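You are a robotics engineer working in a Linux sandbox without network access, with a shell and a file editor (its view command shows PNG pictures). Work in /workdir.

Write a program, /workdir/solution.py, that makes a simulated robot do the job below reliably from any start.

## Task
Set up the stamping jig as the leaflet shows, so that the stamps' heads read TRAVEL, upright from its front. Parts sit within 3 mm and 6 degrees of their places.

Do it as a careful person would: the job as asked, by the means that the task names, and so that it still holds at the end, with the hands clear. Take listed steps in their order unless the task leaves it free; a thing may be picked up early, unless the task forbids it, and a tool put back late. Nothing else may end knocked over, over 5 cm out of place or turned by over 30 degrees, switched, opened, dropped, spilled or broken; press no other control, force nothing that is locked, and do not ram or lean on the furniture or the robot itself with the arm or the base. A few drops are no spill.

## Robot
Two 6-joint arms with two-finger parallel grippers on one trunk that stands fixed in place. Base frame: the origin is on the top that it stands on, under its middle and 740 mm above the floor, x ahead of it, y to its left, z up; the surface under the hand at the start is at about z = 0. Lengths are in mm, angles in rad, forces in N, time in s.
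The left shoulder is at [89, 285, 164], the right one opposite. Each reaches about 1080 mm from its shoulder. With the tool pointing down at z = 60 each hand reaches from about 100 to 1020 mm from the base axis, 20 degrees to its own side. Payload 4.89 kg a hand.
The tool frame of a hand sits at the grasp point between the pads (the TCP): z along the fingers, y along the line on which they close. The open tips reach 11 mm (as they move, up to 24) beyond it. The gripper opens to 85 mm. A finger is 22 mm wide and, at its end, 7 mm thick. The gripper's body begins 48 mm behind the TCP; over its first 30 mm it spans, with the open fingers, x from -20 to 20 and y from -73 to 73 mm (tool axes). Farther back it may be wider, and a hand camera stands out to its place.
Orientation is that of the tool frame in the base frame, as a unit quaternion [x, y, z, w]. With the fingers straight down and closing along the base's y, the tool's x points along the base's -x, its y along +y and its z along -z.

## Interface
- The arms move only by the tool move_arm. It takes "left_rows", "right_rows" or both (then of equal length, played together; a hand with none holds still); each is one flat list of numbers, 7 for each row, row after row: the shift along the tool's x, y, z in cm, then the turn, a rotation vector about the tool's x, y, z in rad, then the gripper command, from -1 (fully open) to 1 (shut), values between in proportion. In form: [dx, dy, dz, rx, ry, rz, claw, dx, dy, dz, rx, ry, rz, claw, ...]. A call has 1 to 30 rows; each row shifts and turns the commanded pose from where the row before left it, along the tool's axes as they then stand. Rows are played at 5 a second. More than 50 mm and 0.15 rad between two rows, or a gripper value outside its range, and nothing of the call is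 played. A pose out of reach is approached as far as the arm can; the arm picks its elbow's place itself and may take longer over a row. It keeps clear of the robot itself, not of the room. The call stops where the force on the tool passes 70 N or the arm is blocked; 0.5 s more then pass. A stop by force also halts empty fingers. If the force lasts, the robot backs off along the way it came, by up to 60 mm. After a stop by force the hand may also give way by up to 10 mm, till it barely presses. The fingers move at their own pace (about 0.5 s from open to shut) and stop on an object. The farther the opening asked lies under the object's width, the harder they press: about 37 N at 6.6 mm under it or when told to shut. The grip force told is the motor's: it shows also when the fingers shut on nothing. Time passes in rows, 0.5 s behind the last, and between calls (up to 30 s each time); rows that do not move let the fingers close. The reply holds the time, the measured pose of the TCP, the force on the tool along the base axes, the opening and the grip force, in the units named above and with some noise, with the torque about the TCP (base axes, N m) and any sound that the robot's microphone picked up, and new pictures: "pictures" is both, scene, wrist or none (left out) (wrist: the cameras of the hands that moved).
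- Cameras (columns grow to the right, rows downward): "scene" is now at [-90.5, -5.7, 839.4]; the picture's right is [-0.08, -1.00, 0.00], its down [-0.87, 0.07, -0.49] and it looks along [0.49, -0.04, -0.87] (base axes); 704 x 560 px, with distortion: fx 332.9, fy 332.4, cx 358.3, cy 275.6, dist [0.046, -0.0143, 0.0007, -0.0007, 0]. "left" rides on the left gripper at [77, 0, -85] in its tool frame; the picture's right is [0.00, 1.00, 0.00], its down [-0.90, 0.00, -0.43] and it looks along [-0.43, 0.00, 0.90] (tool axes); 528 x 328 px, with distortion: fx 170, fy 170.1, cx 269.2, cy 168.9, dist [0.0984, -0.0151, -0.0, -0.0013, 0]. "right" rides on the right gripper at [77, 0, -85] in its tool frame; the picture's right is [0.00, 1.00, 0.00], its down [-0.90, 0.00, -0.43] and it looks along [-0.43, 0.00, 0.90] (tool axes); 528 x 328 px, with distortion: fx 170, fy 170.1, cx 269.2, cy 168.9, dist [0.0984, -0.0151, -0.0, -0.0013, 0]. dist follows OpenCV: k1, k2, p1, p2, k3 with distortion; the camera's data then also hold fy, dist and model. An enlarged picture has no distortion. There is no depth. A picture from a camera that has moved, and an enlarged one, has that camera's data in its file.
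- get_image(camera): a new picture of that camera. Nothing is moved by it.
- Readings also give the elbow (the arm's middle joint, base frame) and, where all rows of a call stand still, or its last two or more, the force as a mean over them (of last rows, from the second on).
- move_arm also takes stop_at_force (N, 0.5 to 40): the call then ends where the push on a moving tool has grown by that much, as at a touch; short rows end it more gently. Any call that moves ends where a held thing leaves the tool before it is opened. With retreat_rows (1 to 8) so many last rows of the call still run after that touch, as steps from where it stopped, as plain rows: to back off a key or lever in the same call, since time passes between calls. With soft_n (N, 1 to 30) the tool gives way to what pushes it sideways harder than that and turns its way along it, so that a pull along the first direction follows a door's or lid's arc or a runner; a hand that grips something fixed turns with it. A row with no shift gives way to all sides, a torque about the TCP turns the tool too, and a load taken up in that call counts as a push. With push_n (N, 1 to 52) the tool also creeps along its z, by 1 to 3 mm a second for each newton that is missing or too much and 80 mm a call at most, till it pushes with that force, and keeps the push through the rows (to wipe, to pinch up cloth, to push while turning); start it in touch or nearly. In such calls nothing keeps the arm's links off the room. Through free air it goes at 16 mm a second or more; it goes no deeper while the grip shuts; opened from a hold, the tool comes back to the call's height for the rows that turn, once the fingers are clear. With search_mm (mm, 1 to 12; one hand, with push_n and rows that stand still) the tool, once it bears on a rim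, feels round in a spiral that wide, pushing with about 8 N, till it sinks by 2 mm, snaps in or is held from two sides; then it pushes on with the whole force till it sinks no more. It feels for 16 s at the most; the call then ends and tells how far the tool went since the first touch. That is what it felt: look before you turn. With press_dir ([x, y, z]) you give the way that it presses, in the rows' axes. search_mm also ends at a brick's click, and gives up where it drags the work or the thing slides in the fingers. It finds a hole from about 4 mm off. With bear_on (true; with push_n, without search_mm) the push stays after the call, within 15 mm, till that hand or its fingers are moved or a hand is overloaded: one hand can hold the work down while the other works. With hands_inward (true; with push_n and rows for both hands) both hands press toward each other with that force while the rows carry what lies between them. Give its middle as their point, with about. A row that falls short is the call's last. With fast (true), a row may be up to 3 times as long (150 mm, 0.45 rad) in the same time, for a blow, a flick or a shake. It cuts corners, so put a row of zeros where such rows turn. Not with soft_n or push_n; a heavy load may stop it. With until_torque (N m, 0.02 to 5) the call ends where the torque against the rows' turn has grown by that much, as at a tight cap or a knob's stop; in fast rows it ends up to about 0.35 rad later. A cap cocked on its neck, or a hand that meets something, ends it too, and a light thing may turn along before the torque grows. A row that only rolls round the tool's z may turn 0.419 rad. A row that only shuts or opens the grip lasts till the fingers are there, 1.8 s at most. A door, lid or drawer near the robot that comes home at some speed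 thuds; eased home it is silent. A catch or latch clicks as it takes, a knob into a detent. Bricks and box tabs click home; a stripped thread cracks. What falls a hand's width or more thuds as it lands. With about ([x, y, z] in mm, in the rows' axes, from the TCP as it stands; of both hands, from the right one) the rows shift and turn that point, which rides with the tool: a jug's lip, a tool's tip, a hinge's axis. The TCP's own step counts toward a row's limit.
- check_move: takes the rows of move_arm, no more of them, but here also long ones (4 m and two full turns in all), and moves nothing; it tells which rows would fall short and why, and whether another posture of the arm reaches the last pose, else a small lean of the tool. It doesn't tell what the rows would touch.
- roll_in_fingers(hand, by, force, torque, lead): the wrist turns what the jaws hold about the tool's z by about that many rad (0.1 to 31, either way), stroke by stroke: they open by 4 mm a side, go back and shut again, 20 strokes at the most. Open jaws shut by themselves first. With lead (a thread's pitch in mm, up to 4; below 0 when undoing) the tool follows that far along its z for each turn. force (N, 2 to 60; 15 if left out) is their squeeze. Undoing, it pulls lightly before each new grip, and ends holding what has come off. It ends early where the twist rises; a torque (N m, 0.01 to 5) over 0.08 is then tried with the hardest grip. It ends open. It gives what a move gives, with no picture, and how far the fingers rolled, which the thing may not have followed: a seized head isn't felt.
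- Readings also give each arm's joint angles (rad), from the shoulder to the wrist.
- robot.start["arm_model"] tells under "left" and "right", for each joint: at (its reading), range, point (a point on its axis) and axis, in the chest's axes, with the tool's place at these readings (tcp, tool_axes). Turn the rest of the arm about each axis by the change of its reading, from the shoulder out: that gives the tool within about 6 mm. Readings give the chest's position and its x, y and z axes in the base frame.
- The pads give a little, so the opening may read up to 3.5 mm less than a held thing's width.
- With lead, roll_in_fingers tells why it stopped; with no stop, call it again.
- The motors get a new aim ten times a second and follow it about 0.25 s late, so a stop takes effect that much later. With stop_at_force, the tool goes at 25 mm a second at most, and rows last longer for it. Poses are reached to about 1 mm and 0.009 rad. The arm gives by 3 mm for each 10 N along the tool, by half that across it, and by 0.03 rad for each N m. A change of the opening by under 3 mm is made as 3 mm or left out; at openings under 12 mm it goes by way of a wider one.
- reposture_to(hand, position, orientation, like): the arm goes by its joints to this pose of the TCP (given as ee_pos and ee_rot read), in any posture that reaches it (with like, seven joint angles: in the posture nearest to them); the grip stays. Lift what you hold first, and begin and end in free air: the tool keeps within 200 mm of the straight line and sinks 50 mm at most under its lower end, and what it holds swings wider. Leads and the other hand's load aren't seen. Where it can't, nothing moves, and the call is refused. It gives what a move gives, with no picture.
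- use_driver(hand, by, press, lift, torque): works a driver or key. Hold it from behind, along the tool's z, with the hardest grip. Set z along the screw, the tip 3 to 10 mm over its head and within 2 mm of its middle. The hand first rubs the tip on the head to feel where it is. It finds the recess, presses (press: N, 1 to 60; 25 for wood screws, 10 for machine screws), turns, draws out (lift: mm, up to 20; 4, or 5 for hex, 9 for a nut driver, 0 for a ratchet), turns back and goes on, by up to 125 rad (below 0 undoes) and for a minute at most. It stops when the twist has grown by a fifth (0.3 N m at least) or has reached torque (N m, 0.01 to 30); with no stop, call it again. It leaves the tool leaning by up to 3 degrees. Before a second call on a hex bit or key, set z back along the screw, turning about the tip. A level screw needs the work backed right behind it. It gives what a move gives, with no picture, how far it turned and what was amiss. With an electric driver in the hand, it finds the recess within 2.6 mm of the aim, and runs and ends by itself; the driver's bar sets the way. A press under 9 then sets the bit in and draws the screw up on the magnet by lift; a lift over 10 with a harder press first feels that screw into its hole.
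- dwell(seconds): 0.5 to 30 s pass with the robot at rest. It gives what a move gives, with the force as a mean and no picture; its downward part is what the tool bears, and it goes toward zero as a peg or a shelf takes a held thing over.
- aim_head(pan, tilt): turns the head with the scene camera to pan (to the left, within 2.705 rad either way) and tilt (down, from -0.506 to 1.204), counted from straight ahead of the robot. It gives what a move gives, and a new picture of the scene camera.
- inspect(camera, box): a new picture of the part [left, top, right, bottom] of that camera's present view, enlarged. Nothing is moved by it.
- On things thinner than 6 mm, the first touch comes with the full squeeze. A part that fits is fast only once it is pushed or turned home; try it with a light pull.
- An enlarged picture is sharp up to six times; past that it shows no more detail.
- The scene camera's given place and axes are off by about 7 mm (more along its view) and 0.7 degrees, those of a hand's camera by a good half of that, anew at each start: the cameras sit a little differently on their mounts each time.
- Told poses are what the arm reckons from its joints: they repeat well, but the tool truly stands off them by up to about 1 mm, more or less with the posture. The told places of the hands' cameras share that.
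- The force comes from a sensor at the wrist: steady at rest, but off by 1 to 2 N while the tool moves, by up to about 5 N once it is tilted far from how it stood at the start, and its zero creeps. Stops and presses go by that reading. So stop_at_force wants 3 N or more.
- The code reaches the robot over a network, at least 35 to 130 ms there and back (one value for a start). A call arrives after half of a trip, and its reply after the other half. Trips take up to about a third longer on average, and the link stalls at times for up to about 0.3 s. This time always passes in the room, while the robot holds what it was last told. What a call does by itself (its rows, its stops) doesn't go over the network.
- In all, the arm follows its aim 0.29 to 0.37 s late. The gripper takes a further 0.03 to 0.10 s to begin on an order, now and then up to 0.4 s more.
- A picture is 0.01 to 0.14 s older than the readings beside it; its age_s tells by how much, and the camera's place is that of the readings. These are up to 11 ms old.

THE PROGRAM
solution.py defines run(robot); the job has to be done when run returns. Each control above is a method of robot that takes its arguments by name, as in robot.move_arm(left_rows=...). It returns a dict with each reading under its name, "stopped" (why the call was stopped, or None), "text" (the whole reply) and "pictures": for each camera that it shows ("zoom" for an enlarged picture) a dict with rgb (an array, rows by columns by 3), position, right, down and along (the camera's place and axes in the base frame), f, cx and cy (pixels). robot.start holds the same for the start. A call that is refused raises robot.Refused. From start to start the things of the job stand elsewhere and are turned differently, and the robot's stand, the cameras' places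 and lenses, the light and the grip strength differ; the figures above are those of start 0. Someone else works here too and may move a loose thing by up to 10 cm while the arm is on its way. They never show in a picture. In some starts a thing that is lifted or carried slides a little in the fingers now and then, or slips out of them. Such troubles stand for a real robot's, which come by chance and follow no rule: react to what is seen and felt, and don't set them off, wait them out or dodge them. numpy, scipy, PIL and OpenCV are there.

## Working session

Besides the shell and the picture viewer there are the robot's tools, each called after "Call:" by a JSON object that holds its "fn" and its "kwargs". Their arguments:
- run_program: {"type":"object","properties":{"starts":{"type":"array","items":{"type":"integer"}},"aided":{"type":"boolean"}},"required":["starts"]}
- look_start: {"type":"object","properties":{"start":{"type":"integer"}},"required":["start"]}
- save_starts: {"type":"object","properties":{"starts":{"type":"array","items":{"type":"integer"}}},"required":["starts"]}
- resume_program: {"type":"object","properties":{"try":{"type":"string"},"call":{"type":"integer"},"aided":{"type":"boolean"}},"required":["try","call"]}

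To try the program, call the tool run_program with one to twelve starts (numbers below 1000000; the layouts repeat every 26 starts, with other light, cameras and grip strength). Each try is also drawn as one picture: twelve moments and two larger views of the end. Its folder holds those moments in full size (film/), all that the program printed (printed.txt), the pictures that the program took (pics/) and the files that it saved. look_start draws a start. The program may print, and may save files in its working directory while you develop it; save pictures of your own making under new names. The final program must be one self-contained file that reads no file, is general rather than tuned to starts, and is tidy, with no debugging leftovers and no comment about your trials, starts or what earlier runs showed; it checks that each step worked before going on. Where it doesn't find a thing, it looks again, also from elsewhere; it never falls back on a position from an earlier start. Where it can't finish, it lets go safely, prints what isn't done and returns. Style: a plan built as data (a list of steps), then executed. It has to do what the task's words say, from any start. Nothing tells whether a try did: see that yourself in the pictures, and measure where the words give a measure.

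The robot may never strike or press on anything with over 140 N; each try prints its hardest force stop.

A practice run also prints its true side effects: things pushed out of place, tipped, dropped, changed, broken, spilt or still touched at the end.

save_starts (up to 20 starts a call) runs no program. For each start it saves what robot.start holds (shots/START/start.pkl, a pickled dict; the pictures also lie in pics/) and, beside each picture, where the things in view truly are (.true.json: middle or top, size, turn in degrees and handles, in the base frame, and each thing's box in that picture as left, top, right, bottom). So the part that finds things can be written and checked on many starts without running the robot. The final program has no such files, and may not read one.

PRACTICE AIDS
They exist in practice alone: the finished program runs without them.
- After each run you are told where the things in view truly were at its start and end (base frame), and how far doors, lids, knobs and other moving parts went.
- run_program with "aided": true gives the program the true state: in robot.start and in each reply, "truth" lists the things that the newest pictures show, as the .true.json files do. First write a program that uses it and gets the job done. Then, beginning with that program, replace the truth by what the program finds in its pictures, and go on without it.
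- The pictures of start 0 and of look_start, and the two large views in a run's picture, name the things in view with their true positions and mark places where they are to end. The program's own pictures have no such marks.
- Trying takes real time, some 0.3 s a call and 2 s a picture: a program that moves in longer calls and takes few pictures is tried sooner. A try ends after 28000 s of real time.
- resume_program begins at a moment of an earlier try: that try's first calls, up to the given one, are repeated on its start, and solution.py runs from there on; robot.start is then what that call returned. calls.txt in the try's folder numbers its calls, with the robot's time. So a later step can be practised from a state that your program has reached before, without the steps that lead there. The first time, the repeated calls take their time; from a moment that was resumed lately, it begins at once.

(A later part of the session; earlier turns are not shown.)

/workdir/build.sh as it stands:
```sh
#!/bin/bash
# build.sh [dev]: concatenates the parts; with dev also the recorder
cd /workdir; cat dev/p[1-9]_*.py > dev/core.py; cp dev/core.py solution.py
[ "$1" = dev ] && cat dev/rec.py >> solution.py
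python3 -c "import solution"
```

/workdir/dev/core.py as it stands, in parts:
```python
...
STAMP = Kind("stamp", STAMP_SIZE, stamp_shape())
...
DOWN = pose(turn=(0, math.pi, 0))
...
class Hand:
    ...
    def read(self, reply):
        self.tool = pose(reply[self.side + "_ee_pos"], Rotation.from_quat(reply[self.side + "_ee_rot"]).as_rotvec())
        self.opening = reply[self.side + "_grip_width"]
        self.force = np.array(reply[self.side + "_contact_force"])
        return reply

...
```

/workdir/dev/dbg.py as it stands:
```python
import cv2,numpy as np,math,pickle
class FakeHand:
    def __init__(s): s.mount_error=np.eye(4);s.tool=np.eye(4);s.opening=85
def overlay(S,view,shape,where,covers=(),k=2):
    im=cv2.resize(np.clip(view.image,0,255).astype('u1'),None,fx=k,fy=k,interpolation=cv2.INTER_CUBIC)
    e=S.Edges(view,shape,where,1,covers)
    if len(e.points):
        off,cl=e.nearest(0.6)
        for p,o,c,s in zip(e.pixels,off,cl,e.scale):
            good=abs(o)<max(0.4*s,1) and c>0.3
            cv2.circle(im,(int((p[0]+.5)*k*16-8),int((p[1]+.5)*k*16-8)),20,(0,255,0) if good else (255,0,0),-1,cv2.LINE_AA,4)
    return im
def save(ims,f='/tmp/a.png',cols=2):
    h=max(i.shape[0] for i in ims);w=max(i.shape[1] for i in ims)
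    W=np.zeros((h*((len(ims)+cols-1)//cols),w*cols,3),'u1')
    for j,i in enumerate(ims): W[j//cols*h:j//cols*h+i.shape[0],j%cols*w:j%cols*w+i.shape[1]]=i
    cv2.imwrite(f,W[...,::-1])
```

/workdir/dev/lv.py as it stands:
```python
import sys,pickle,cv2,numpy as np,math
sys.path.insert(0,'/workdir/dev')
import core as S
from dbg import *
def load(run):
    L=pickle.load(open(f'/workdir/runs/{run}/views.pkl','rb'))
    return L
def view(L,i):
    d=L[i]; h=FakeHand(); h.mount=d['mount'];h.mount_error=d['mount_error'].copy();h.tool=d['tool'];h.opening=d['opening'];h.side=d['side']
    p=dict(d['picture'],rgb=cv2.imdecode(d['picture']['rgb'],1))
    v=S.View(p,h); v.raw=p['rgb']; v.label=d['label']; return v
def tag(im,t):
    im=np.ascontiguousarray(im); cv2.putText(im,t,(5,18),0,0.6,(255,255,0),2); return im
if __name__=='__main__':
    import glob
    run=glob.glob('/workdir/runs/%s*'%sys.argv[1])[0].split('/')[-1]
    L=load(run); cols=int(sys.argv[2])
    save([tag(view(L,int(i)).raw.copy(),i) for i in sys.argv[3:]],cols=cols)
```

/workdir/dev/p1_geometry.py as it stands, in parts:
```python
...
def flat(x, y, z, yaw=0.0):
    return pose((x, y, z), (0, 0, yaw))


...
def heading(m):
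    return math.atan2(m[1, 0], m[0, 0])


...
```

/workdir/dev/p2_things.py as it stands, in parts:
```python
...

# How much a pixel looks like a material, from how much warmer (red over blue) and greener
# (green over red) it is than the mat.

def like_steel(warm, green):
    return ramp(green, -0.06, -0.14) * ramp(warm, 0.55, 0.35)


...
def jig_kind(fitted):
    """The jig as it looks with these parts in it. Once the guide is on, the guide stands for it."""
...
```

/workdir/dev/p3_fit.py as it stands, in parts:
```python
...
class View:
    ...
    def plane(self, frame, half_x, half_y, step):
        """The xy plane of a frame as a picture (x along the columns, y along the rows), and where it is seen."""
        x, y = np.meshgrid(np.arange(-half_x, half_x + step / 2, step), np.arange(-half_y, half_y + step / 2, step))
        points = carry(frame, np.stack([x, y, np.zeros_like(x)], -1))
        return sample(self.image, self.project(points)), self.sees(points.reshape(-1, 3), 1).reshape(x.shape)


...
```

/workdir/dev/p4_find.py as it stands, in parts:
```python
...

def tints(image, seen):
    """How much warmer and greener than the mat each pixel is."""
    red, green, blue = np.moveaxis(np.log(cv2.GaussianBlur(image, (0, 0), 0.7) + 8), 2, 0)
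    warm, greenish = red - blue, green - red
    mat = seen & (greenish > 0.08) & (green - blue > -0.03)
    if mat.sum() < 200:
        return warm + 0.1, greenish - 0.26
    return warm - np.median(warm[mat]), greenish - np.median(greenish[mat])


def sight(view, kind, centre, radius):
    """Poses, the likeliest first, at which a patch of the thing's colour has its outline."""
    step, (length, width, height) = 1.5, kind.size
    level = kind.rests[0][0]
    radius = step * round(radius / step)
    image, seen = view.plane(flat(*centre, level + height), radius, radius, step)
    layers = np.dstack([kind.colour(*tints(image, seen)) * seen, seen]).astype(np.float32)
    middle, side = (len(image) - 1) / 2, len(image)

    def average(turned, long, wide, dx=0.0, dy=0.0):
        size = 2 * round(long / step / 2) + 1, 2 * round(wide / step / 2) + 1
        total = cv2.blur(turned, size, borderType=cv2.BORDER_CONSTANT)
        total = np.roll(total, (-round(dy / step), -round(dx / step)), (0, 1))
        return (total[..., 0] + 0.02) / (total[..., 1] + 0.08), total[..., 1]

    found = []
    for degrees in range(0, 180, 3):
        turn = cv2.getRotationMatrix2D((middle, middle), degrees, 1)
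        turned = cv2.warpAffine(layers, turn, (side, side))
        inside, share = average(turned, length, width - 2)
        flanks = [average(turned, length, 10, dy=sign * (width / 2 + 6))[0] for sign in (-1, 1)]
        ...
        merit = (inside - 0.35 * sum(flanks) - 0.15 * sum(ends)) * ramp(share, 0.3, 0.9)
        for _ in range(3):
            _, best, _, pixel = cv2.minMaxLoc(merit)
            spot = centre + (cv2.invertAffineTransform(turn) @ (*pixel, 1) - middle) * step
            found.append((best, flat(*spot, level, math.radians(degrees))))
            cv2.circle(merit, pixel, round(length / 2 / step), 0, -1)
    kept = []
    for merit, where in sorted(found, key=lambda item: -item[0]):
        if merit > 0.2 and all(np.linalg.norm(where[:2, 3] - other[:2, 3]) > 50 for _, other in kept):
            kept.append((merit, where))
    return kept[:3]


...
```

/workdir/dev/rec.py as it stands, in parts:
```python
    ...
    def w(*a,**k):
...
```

View /tmp/a.png

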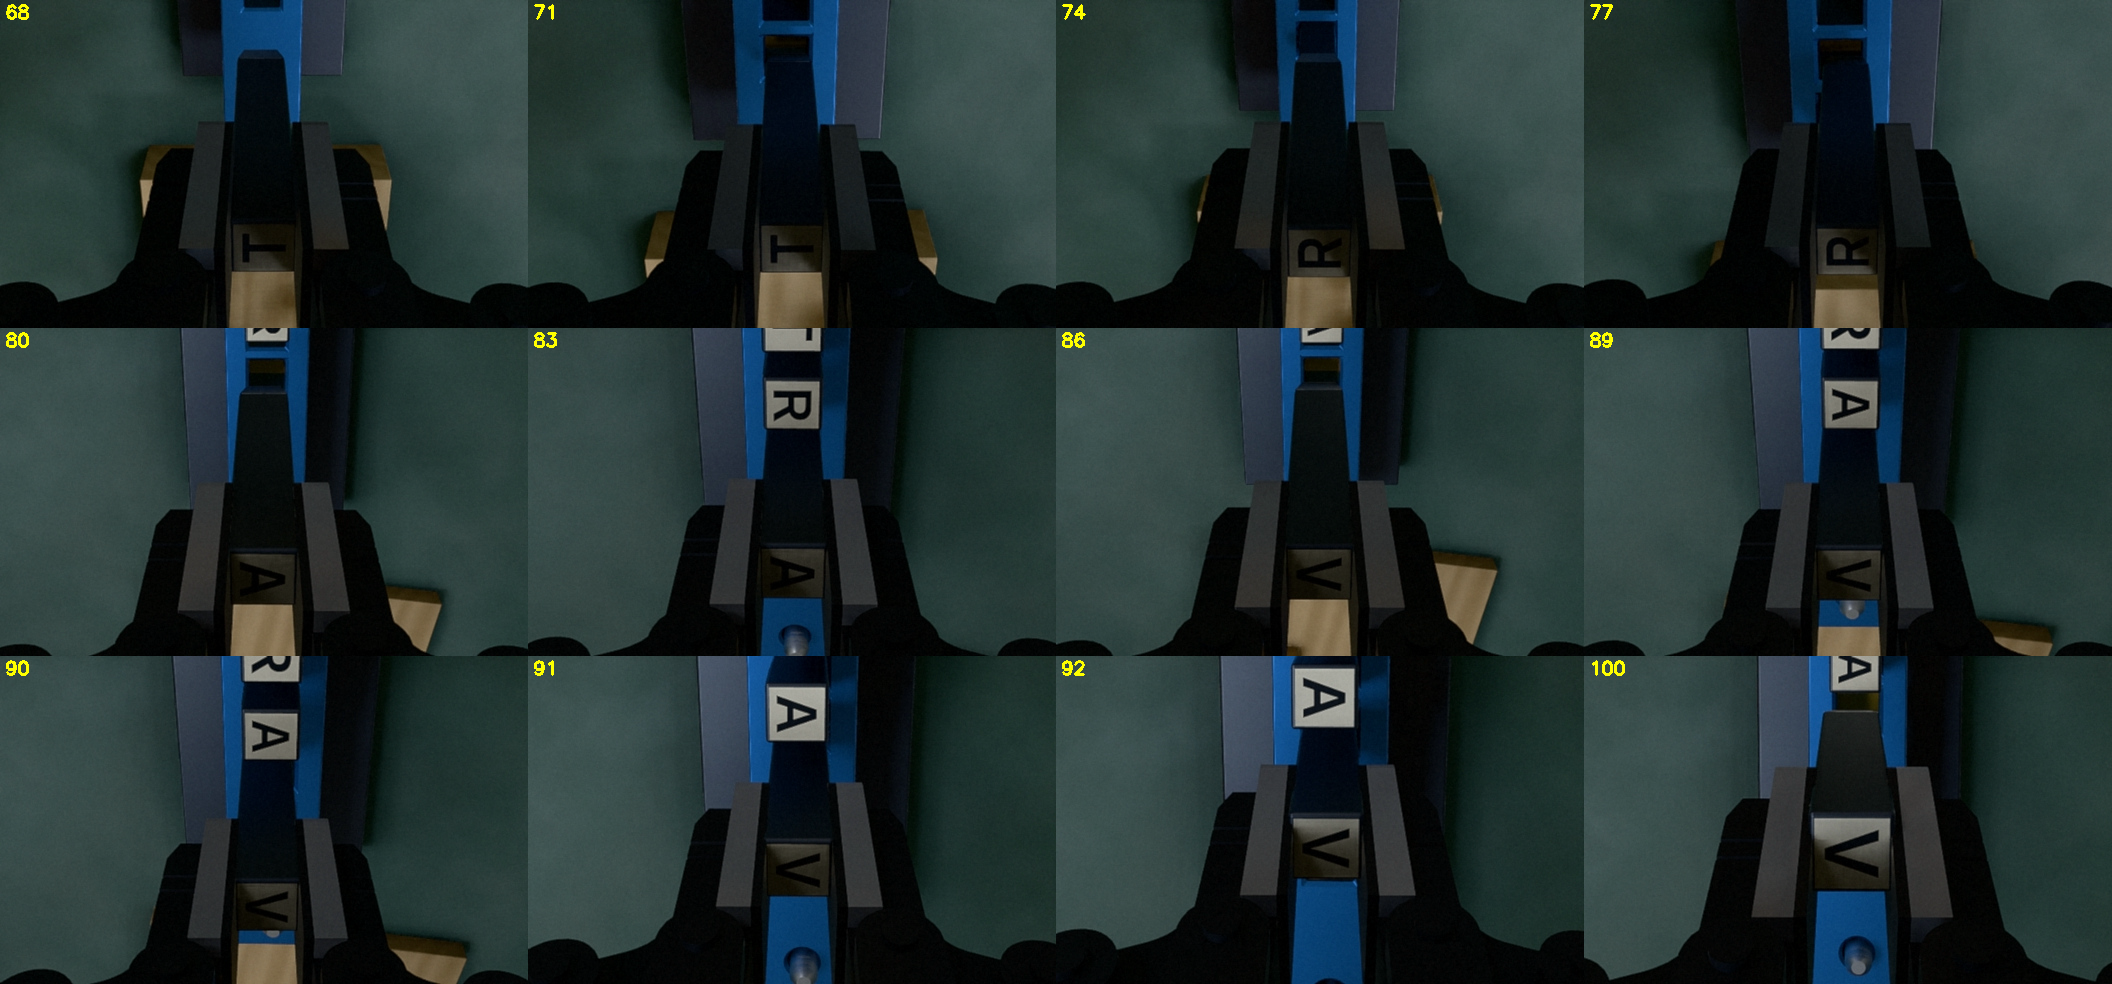

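```bash
cd /workdir && cat > dev/v4.py <<'E'
from lv import *
L=load('010_start2')
ims=[]
for i,g in [(68,(4,0,-73.6,math.pi)),(74,(4,0,-73.5,math.pi)),(86,(-4,0,-72.6,0)),(80,(-4.2,0,-73.2,0))]:
    v=view(L,i)
    where=v.tool@S.DOWN@S.flat(*g)
    v.image=(v.image/255)**0.5*300
    im=overlay(S,v,S.STAMP.shape,where,k=4)
    ims.append(im[150:1200,800:1300])
save(ims,cols=4)
E
cd dev && python3 v4.py
```

```text
(no output)
```

View /tmp/a.png

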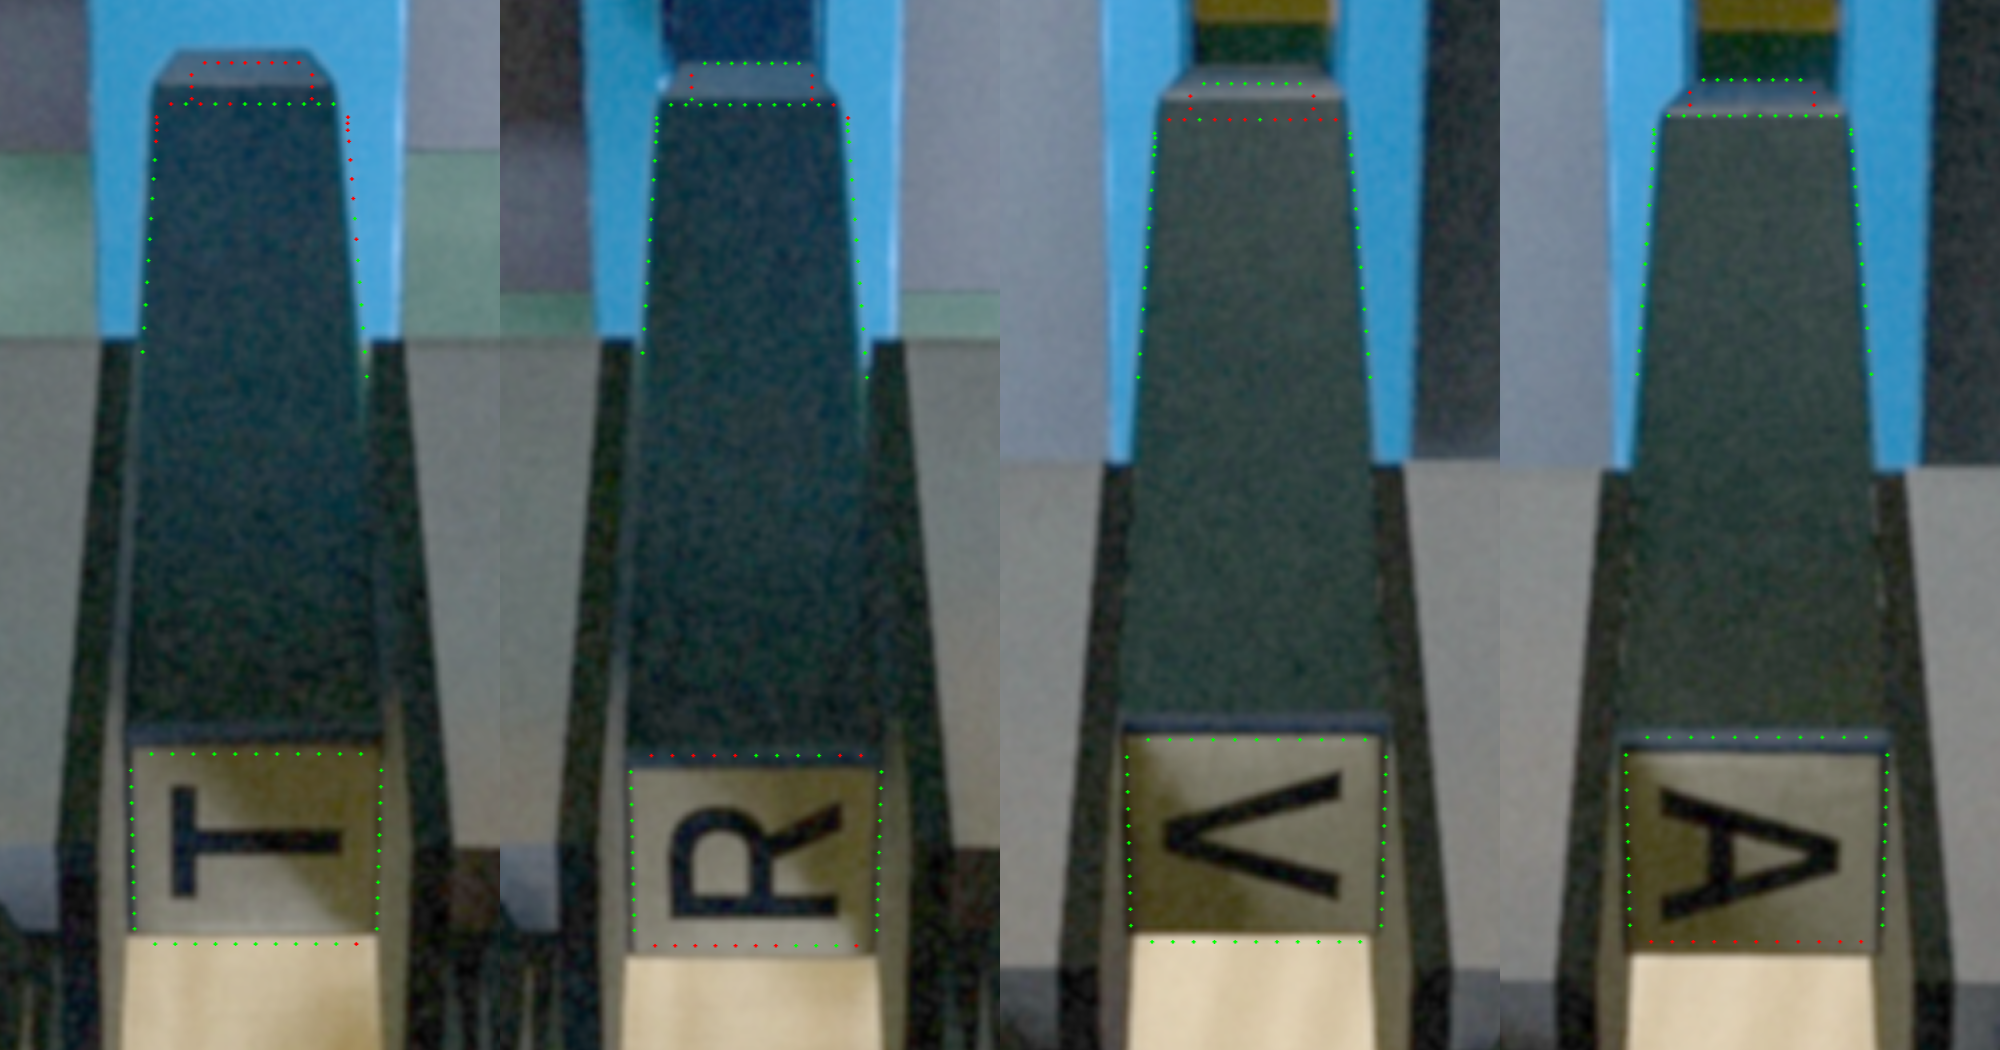

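```bash
cd /workdir && python3 dev/lv.py 010 3 0 1 8 19 20 24 36 64 136
```

```text
(no output)
```

View /tmp/a.png

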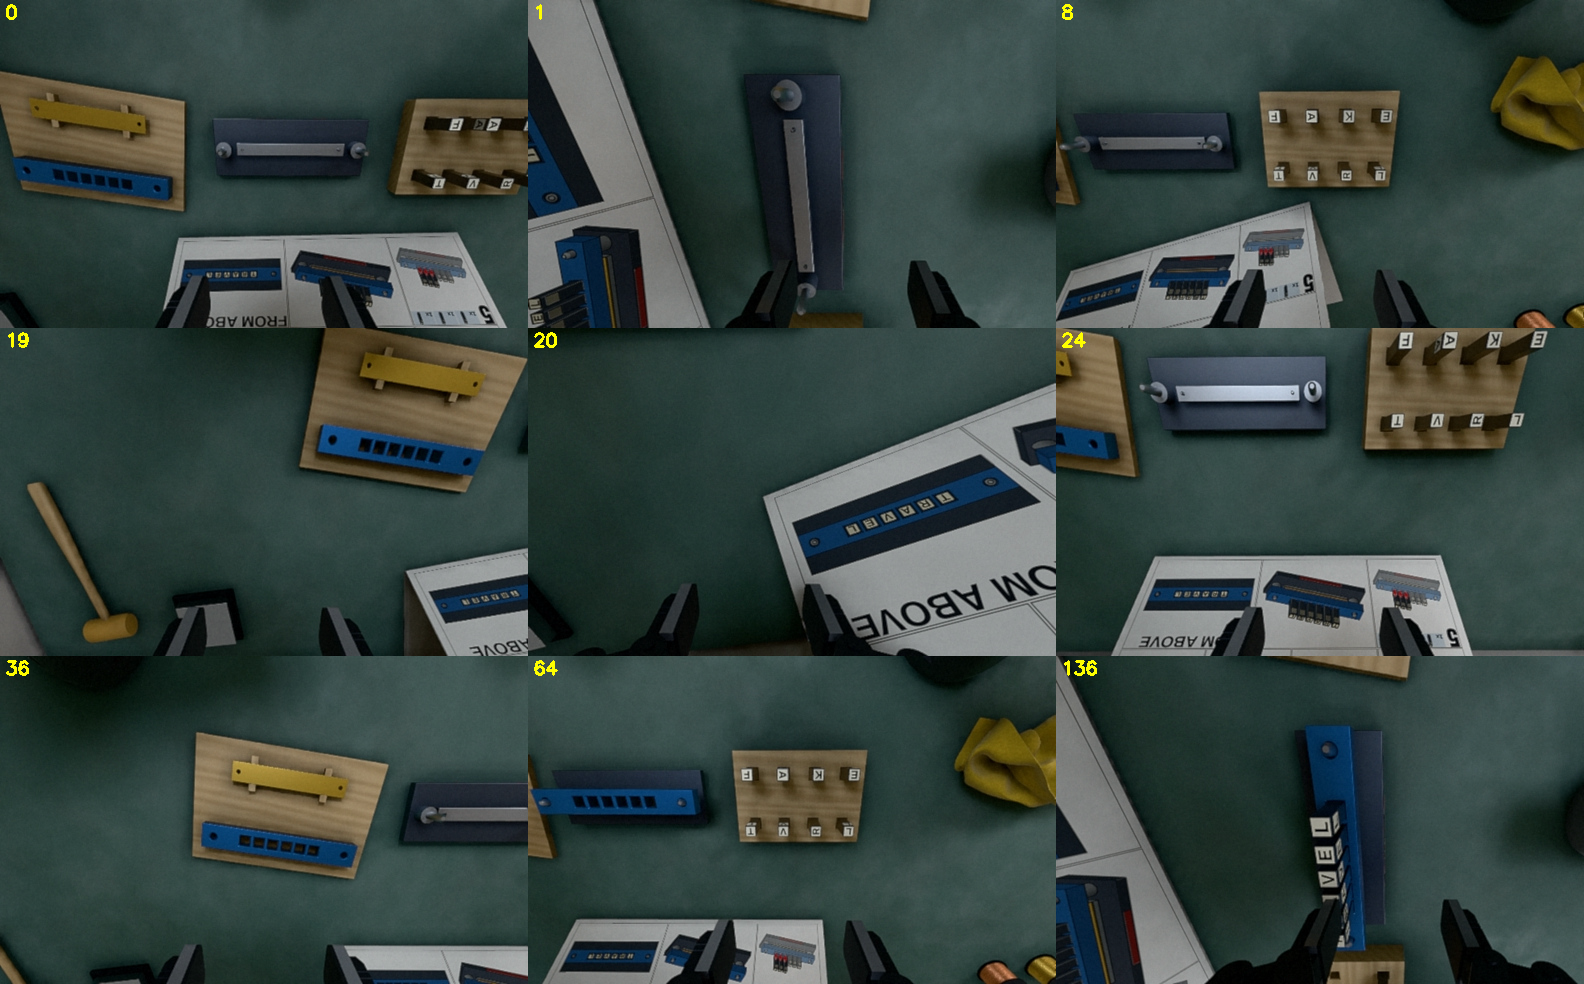

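```bash
cd /workdir && cat > dev/v5.py <<'E'
from lv import *
import json,glob
ims=[]
for k in range(26):
    try: st=pickle.load(open(f'/workdir/shots/{k}/start.pkl','rb'))
    except Exception as e: continue
    for side in ('right',):
        im=st['pictures'][side]['rgb']
        f=cv2.GaussianBlur(im.astype('f4'),(0,0),1)
        r,g,b=np.moveaxis(np.log(f+8),2,0)
        t=np.stack([r-b,g-r,(r+g+b)/3])
        mat=(t[1]>0.08)&(g-b>-0.03)
        u=np.median(t[:,mat],axis=1)
        t=t-u[:,None,None]
        paper=(t[2]>0.4)&(t[1]<-0.1)&(t[0]<0.55)&(t[0]>-0.1)
        print(k,u.round(2),mat.mean().round(2),paper.mean().round(2),[np.percentile(t[i][paper],[10,50,90]).round(2) for i in range(3)] if paper.any() else '')
        o=im.copy(); o[paper]=(o[paper]*[1,0.5,1]).astype('u1')
        ims.append(tag(cv2.resize(o,None,fx=.75,fy=.75),str(k)))
save(ims,cols=5)
E
cd dev && python3 v5.py
```

```text
0 [0.02 0.27 4.11] 0.13 0.56 [array([0.11, 0.13, 0.21]), array([-0.32, -0.3 , -0.29]), array([0.52, 0.92, 1.1 ])]
1 [-0.02  0.27  3.94] 0.4 0.29 [array([0.1 , 0.16, 0.2 ]), array([-0.32, -0.3 , -0.28]), array([0.54, 0.82, 1.19])]
2 [-0.36  0.45  3.75] 0.34 0.42 [array([0.29, 0.35, 0.42]), array([-0.46, -0.44, -0.41]), array([0.56, 0.99, 1.33])]
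3 [0.06 0.2  4.03] 0.37 0.33 [array([0.08, 0.1 , 0.21]), array([-0.3 , -0.27, -0.25]), array([0.53, 0.89, 1.19])]
4 [-0.37  0.45  3.7 ] 0.29 0.54 [array([0.25, 0.3 , 0.37]), array([-0.41, -0.39, -0.37]), array([0.57, 0.99, 1.41])]
5 [-0.16  0.36  3.78] 0.35 0.63 [array([0.13, 0.17, 0.25]), array([-0.33, -0.3 , -0.29]), array([0.7 , 1.02, 1.46])]
6 [-0.05  0.31  3.81] 0.37 0.31 [array([0.1 , 0.15, 0.22]), array([-0.37, -0.35, -0.32]), array([0.61, 0.98, 1.36])]
7 [0.01 0.3  3.85] 0.32 0.35 [array([0.08, 0.12, 0.24]), array([-0.37, -0.34, -0.31]), array([0.65, 1.09, 1.36])]
8 [-0.02  0.35  3.83] 0.35 0.42 [array([0.13, 0.18, 0.24]), array([-0.39, -0.37, -0.36]), array([0.63, 1.02, 1.28])]
9 [-0.04  0.34  3.72] 0.25 0.59 [array([0.11, 0.16, 0.23]), array([-0.39, -0.37, -0.35]), array([0.7 , 1.05, 1.33])]
10 [-0.22  0.33  3.81] 0.43 0.45 [array([0.18, 0.22, 0.3 ]), array([-0.33, -0.31, -0.28]), array([0.57, 0.99, 1.29])]
11 [-0.02  0.37  3.52] 0.18 0.66 [array([0.1 , 0.15, 0.27]), array([-0.45, -0.41, -0.39]), array([0.66, 1.02, 1.47])]
12 [0.12 0.23 3.66] 0.29 0.52 [array([0.01, 0.11, 0.22]), array([-0.38, -0.34, -0.31]), array([0.6 , 0.93, 1.42])]
13 [-0.45  0.5   3.85] 0.37 0.4 [array([0.32, 0.38, 0.46]), array([-0.47, -0.45, -0.42]), array([0.52, 1.03, 1.29])]
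14 [0.03 0.27 3.77] 0.32 0.41 [array([0.1 , 0.15, 0.23]), array([-0.36, -0.34, -0.32]), array([0.55, 0.93, 1.3 ])]
15 [0.22 0.15 3.89] 0.32 0.35 [array([-0.  ,  0.05,  0.16]), array([-0.31, -0.27, -0.25]), array([0.52, 0.81, 1.14])]
16 [-0.27  0.43  3.6 ] 0.08 0.62 [array([0.26, 0.29, 0.38]), array([-0.45, -0.43, -0.41]), array([0.52, 0.97, 1.21])]
17 [-0.11  0.35  3.76] 0.32 0.46 [array([0.09, 0.12, 0.21]), array([-0.35, -0.32, -0.3 ]), array([0.56, 1.04, 1.32])]
18 [-0.09  0.35  3.74] 0.1 0.63 [array([0.12, 0.15, 0.21]), array([-0.4 , -0.38, -0.36]), array([0.65, 1.22, 1.32])]
19 [-0.18  0.31  3.98] 0.43 0.38 [array([0.13, 0.16, 0.25]), array([-0.3 , -0.28, -0.25]), array([0.56, 0.92, 1.3 ])]
20 [-0.07  0.33  3.86] 0.3 0.46 [array([0.14, 0.19, 0.27]), array([-0.39, -0.36, -0.34]), array([0.58, 0.84, 1.24])]
21 [-0.22  0.35  3.8 ] 0.43 0.45 [array([0.18, 0.22, 0.29]), array([-0.34, -0.33, -0.3 ]), array([0.61, 1.13, 1.33])]
23 [-0.02  0.33  3.74] 0.28 0.48 [array([0.09, 0.16, 0.26]), array([-0.4 , -0.37, -0.34]), array([0.49, 0.82, 1.26])]
24 [-0.12  0.35  3.89] 0.42 0.29 [array([0.14, 0.19, 0.28]), array([-0.38, -0.35, -0.32]), array([0.53, 0.93, 1.19])]
25 [-0.    0.31  3.77] 0.29 0.53 [array([0.05, 0.13, 0.23]), array([-0.36, -0.34, -0.29]), array([0.55, 0.98, 1.35])]
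```

View /tmp/a.png

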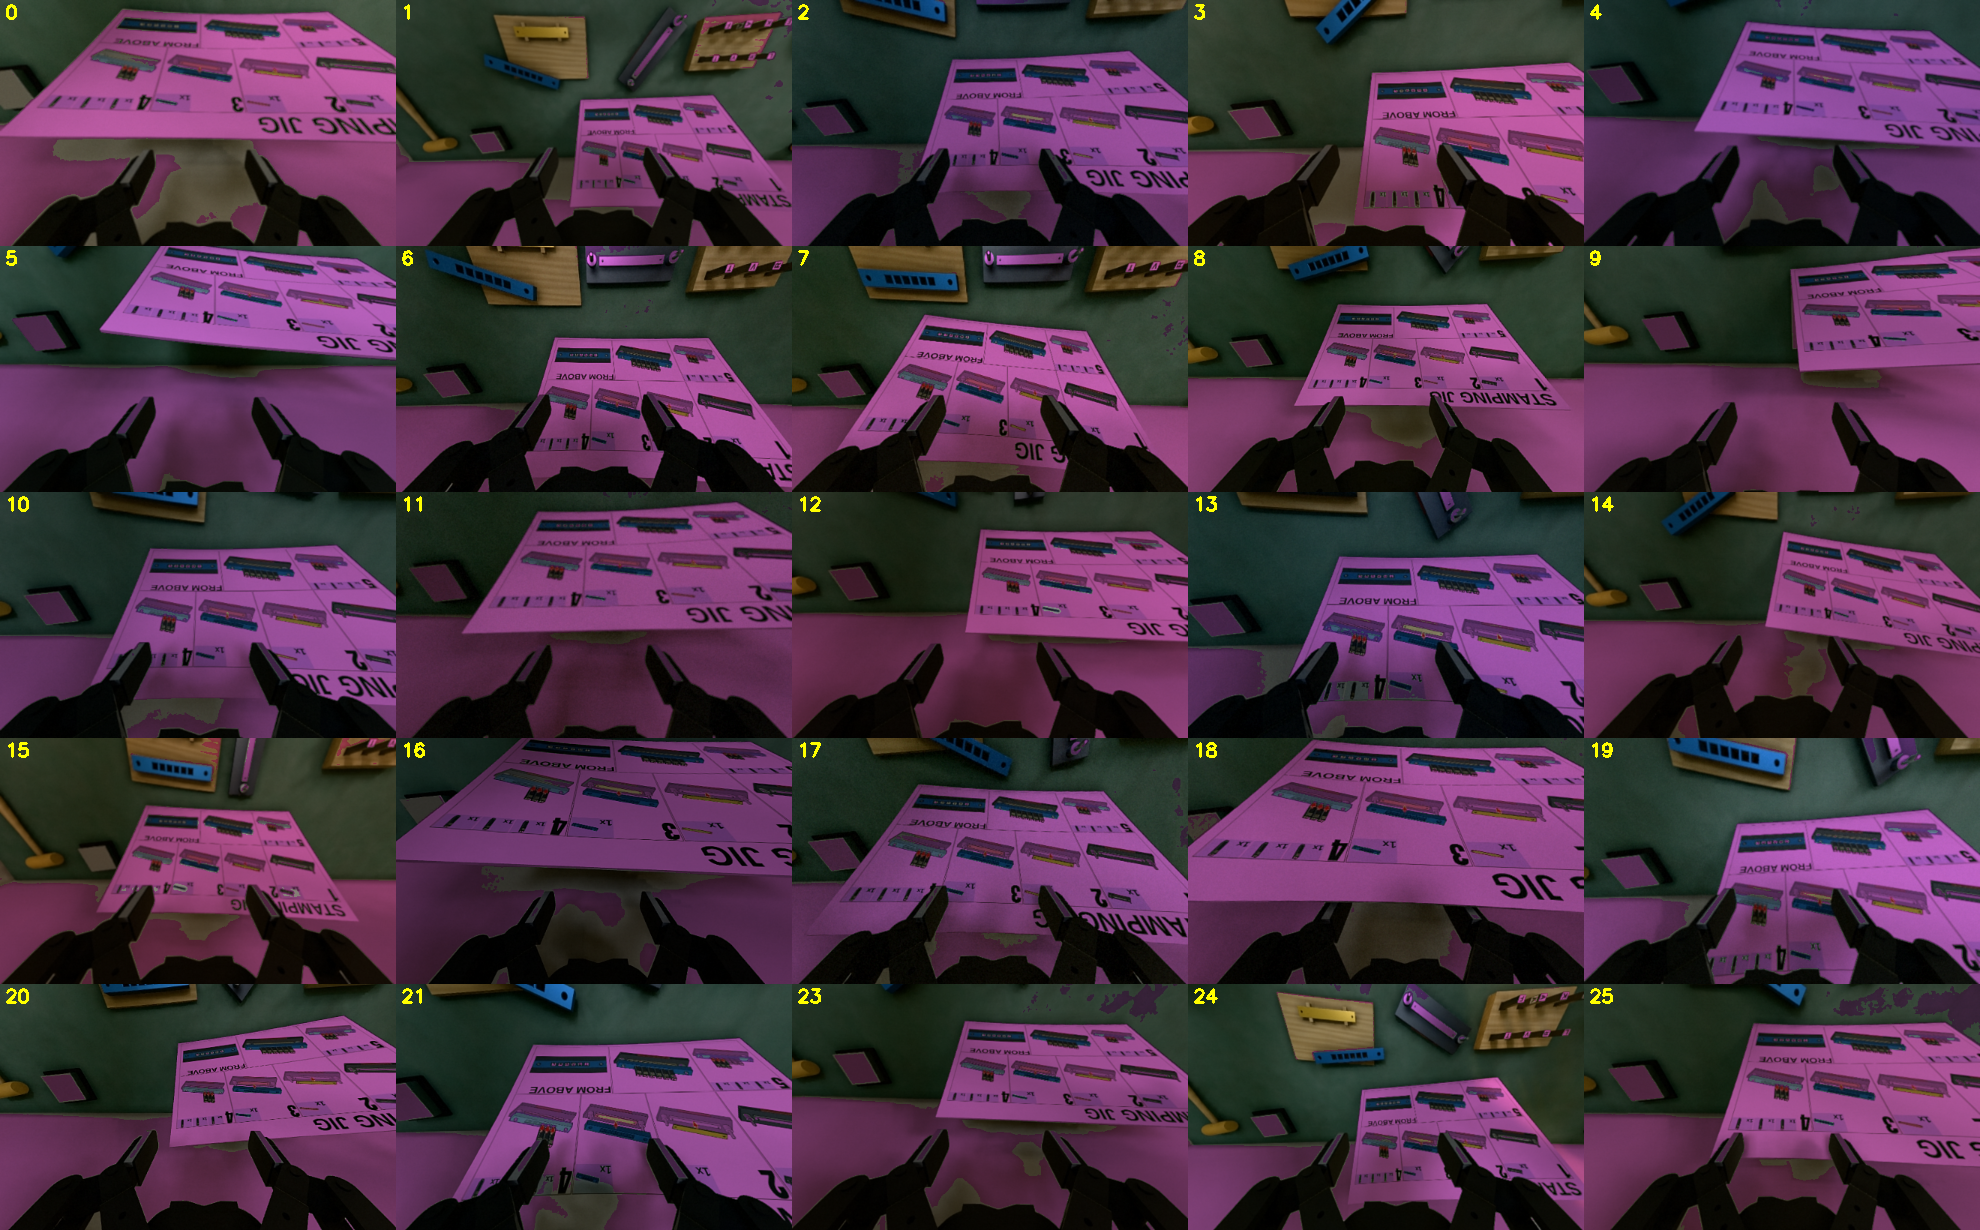

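```bash
cd /workdir && cp -r dev dev_old_010 && python3 - <<'E'
import re
def sub(f,a,b):
    s=open(f).read(); assert s.count(a)==1,(f,a,s.count(a)); open(f,'w').write(s.replace(a,b))
f='dev/p4_find.py'
s=open(f).read()
i=s.index('def tints(');j=s.index('    middle, side = (len(image)')
s=s[:i]+'''def tints(image, seen):
    """How much warmer, greener and lighter than the mat each pixel is."""
    red, green, blue = np.moveaxis(np.log(cv2.GaussianBlur(image, (0, 0), 0.7) + 8), 2, 0)
    tint = np.stack([red - blue, green - red, (red + green + blue) / 3], -1)
    mat = seen & (green - red > 0.08) & (green - blue > -0.03)
    return np.moveaxis(tint - (np.median(tint[mat], axis=0) if mat.sum() > 200 else (-0.1, 0.3, 3.9)), 2, 0)


def on_leaflet(tint, seen, step):
    """The area of the leaflet, whose drawings look like the parts: pale paper that is larger than the jig."""
    warm, green, light = tint
    paper = (seen & (light > 0.5) & (green < -0.17) & (warm > -0.1) & (warm < 0.5)).astype(np.uint8)
    paper = cv2.morphologyEx(paper, cv2.MORPH_OPEN, np.ones((3, 3)))
    paper = cv2.morphologyEx(paper, cv2.MORPH_CLOSE, np.ones((5, 5)))
    area = np.zeros_like(paper)
    for outline in cv2.findContours(paper, cv2.RETR_EXTERNAL, cv2.CHAIN_APPROX_SIMPLE)[0]:
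        if cv2.contourArea(outline) * step ** 2 > 7000 and cv2.contourArea(cv2.convexHull(outline)) * step ** 2 > 16000:
            cv2.fillConvexPoly(area, cv2.convexHull(outline), 1)
    return area > 0


def sight(view, kind, centre, radius):
    """Poses, the likeliest first, at which a patch of the thing's colour has its outline."""
    step, (length, width, height) = 1.5, kind.size
    level = kind.rests[0][0]
    radius = step * round(radius / step)
    image, seen = view.plane(flat(*centre, level + height), radius, radius, step)
    tint = tints(image, seen)
    layers = np.dstack([kind.colour(*tint) * seen * ~on_leaflet(tint, seen, step), seen]).astype(np.float32)
'''+s[j:]
s=s.replace('''        if merit > 0.2 and all(np.linalg.norm(where[:2, 3] - other[:2, 3]) > 50 for _, other in kept):
            kept.append((merit, where))
''','''        if merit > 0.28 and all(np.linalg.norm(where[:2, 3] - other[:2, 3]) > 50 for _, other in kept):
            kept.append((merit, where))
''')
open(f,'w').write(s)
f='dev/p2_things.py'
s=open(f).read()
s=s.replace('(warm, green):','(warm, green, light):')
s=s.replace('''# How much a pixel looks like a material, from how much warmer (red over blue) and greener
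# (green over red) it is than the mat.''','''# How much a pixel looks like a material, from how much warmer (red over blue), greener
# (green over red) and lighter it is than the mat.''')
open(f,'w').write(s)
E
./build.sh dev; cat > dev/v6.py <<'E'
from lv import *
import sys
L=load('010_start2')
ims=[]
for i in range(26):
    if i in (5,6,17,18): continue
    v=view(L,i)
    c=v.tool[:2,3]
    r=290 if v.tool[2,3]>200 else 190
    print(i,[(round(m,2),w[:2,3].round(),round(math.degrees(S.heading(w)))) for m,w in S.sight(v,S.jig_kind([]),c,r)])
    im,seen=v.plane(S.flat(*c,15),r,r,1.5); t=S.tints(im,seen); m=S.on_leaflet(t,seen,1.5)
    im=im*seen[...,None]; im[m]*=[1,.5,1]; ims.append(tag(cv2.resize(im.astype('u1'),(300,300)),str(i)))
save(ims,cols=6)
E
cd dev; python3 v6.py
```

```text
0 [(0.67, array([255.,  31.]), 90)]
1 [(0.55, array([257.,  33.]), 90), (0.42, array([380.,  33.]), 90)]
2 [(0.59, array([260., -12.]), 90), (0.57, array([529.,  -2.]), 93)]
3 [(0.56, array([254.,  29.]), 96), (0.42, array([383.,  -4.]), 78)]
4 []
7 [(0.65, array([531., -42.]), 93), (0.39, array([261., -44.]), 93)]
8 [(0.55, array([256.,  30.]), 90)]
9 [(0.56, array([258.,  28.]), 90), (0.32, array([377.,  83.]), 87)]
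10 [(0.72, array([261.,  38.]), 90)]
11 [(0.57, array([258.,  30.]), 90), (0.39, array([380.,  94.]), 87)]
12 [(0.74, array([261.,  30.]), 90)]
13 [(0.54, array([261.,  75.]), 90)]
14 [(0.45, array([380., 130.]), 87), (0.41, array([255.,  35.]), 84), (0.28, array([398.,  76.]), 117)]
15 []
16 [(0.54, array([260.,  76.]), 90), (0.49, array([533., 192.]), 105)]
19 [(0.37, array([ 502., -458.]), 9), (0.32, array([ 495., -140.]), 171), (0.31, array([ 419., -124.]), 159)]
20 [(0.31, array([390., -73.]), 90)]
21 []
22 [(0.59, array([473., -65.]), 90)]
23 [(0.38, array([590., -44.]), 72)]
24 [(0.79, array([256.,  30.]), 90), (0.32, array([259., 124.]), 87)]
25 [(0.72, array([258.,  32.]), 90)]
```

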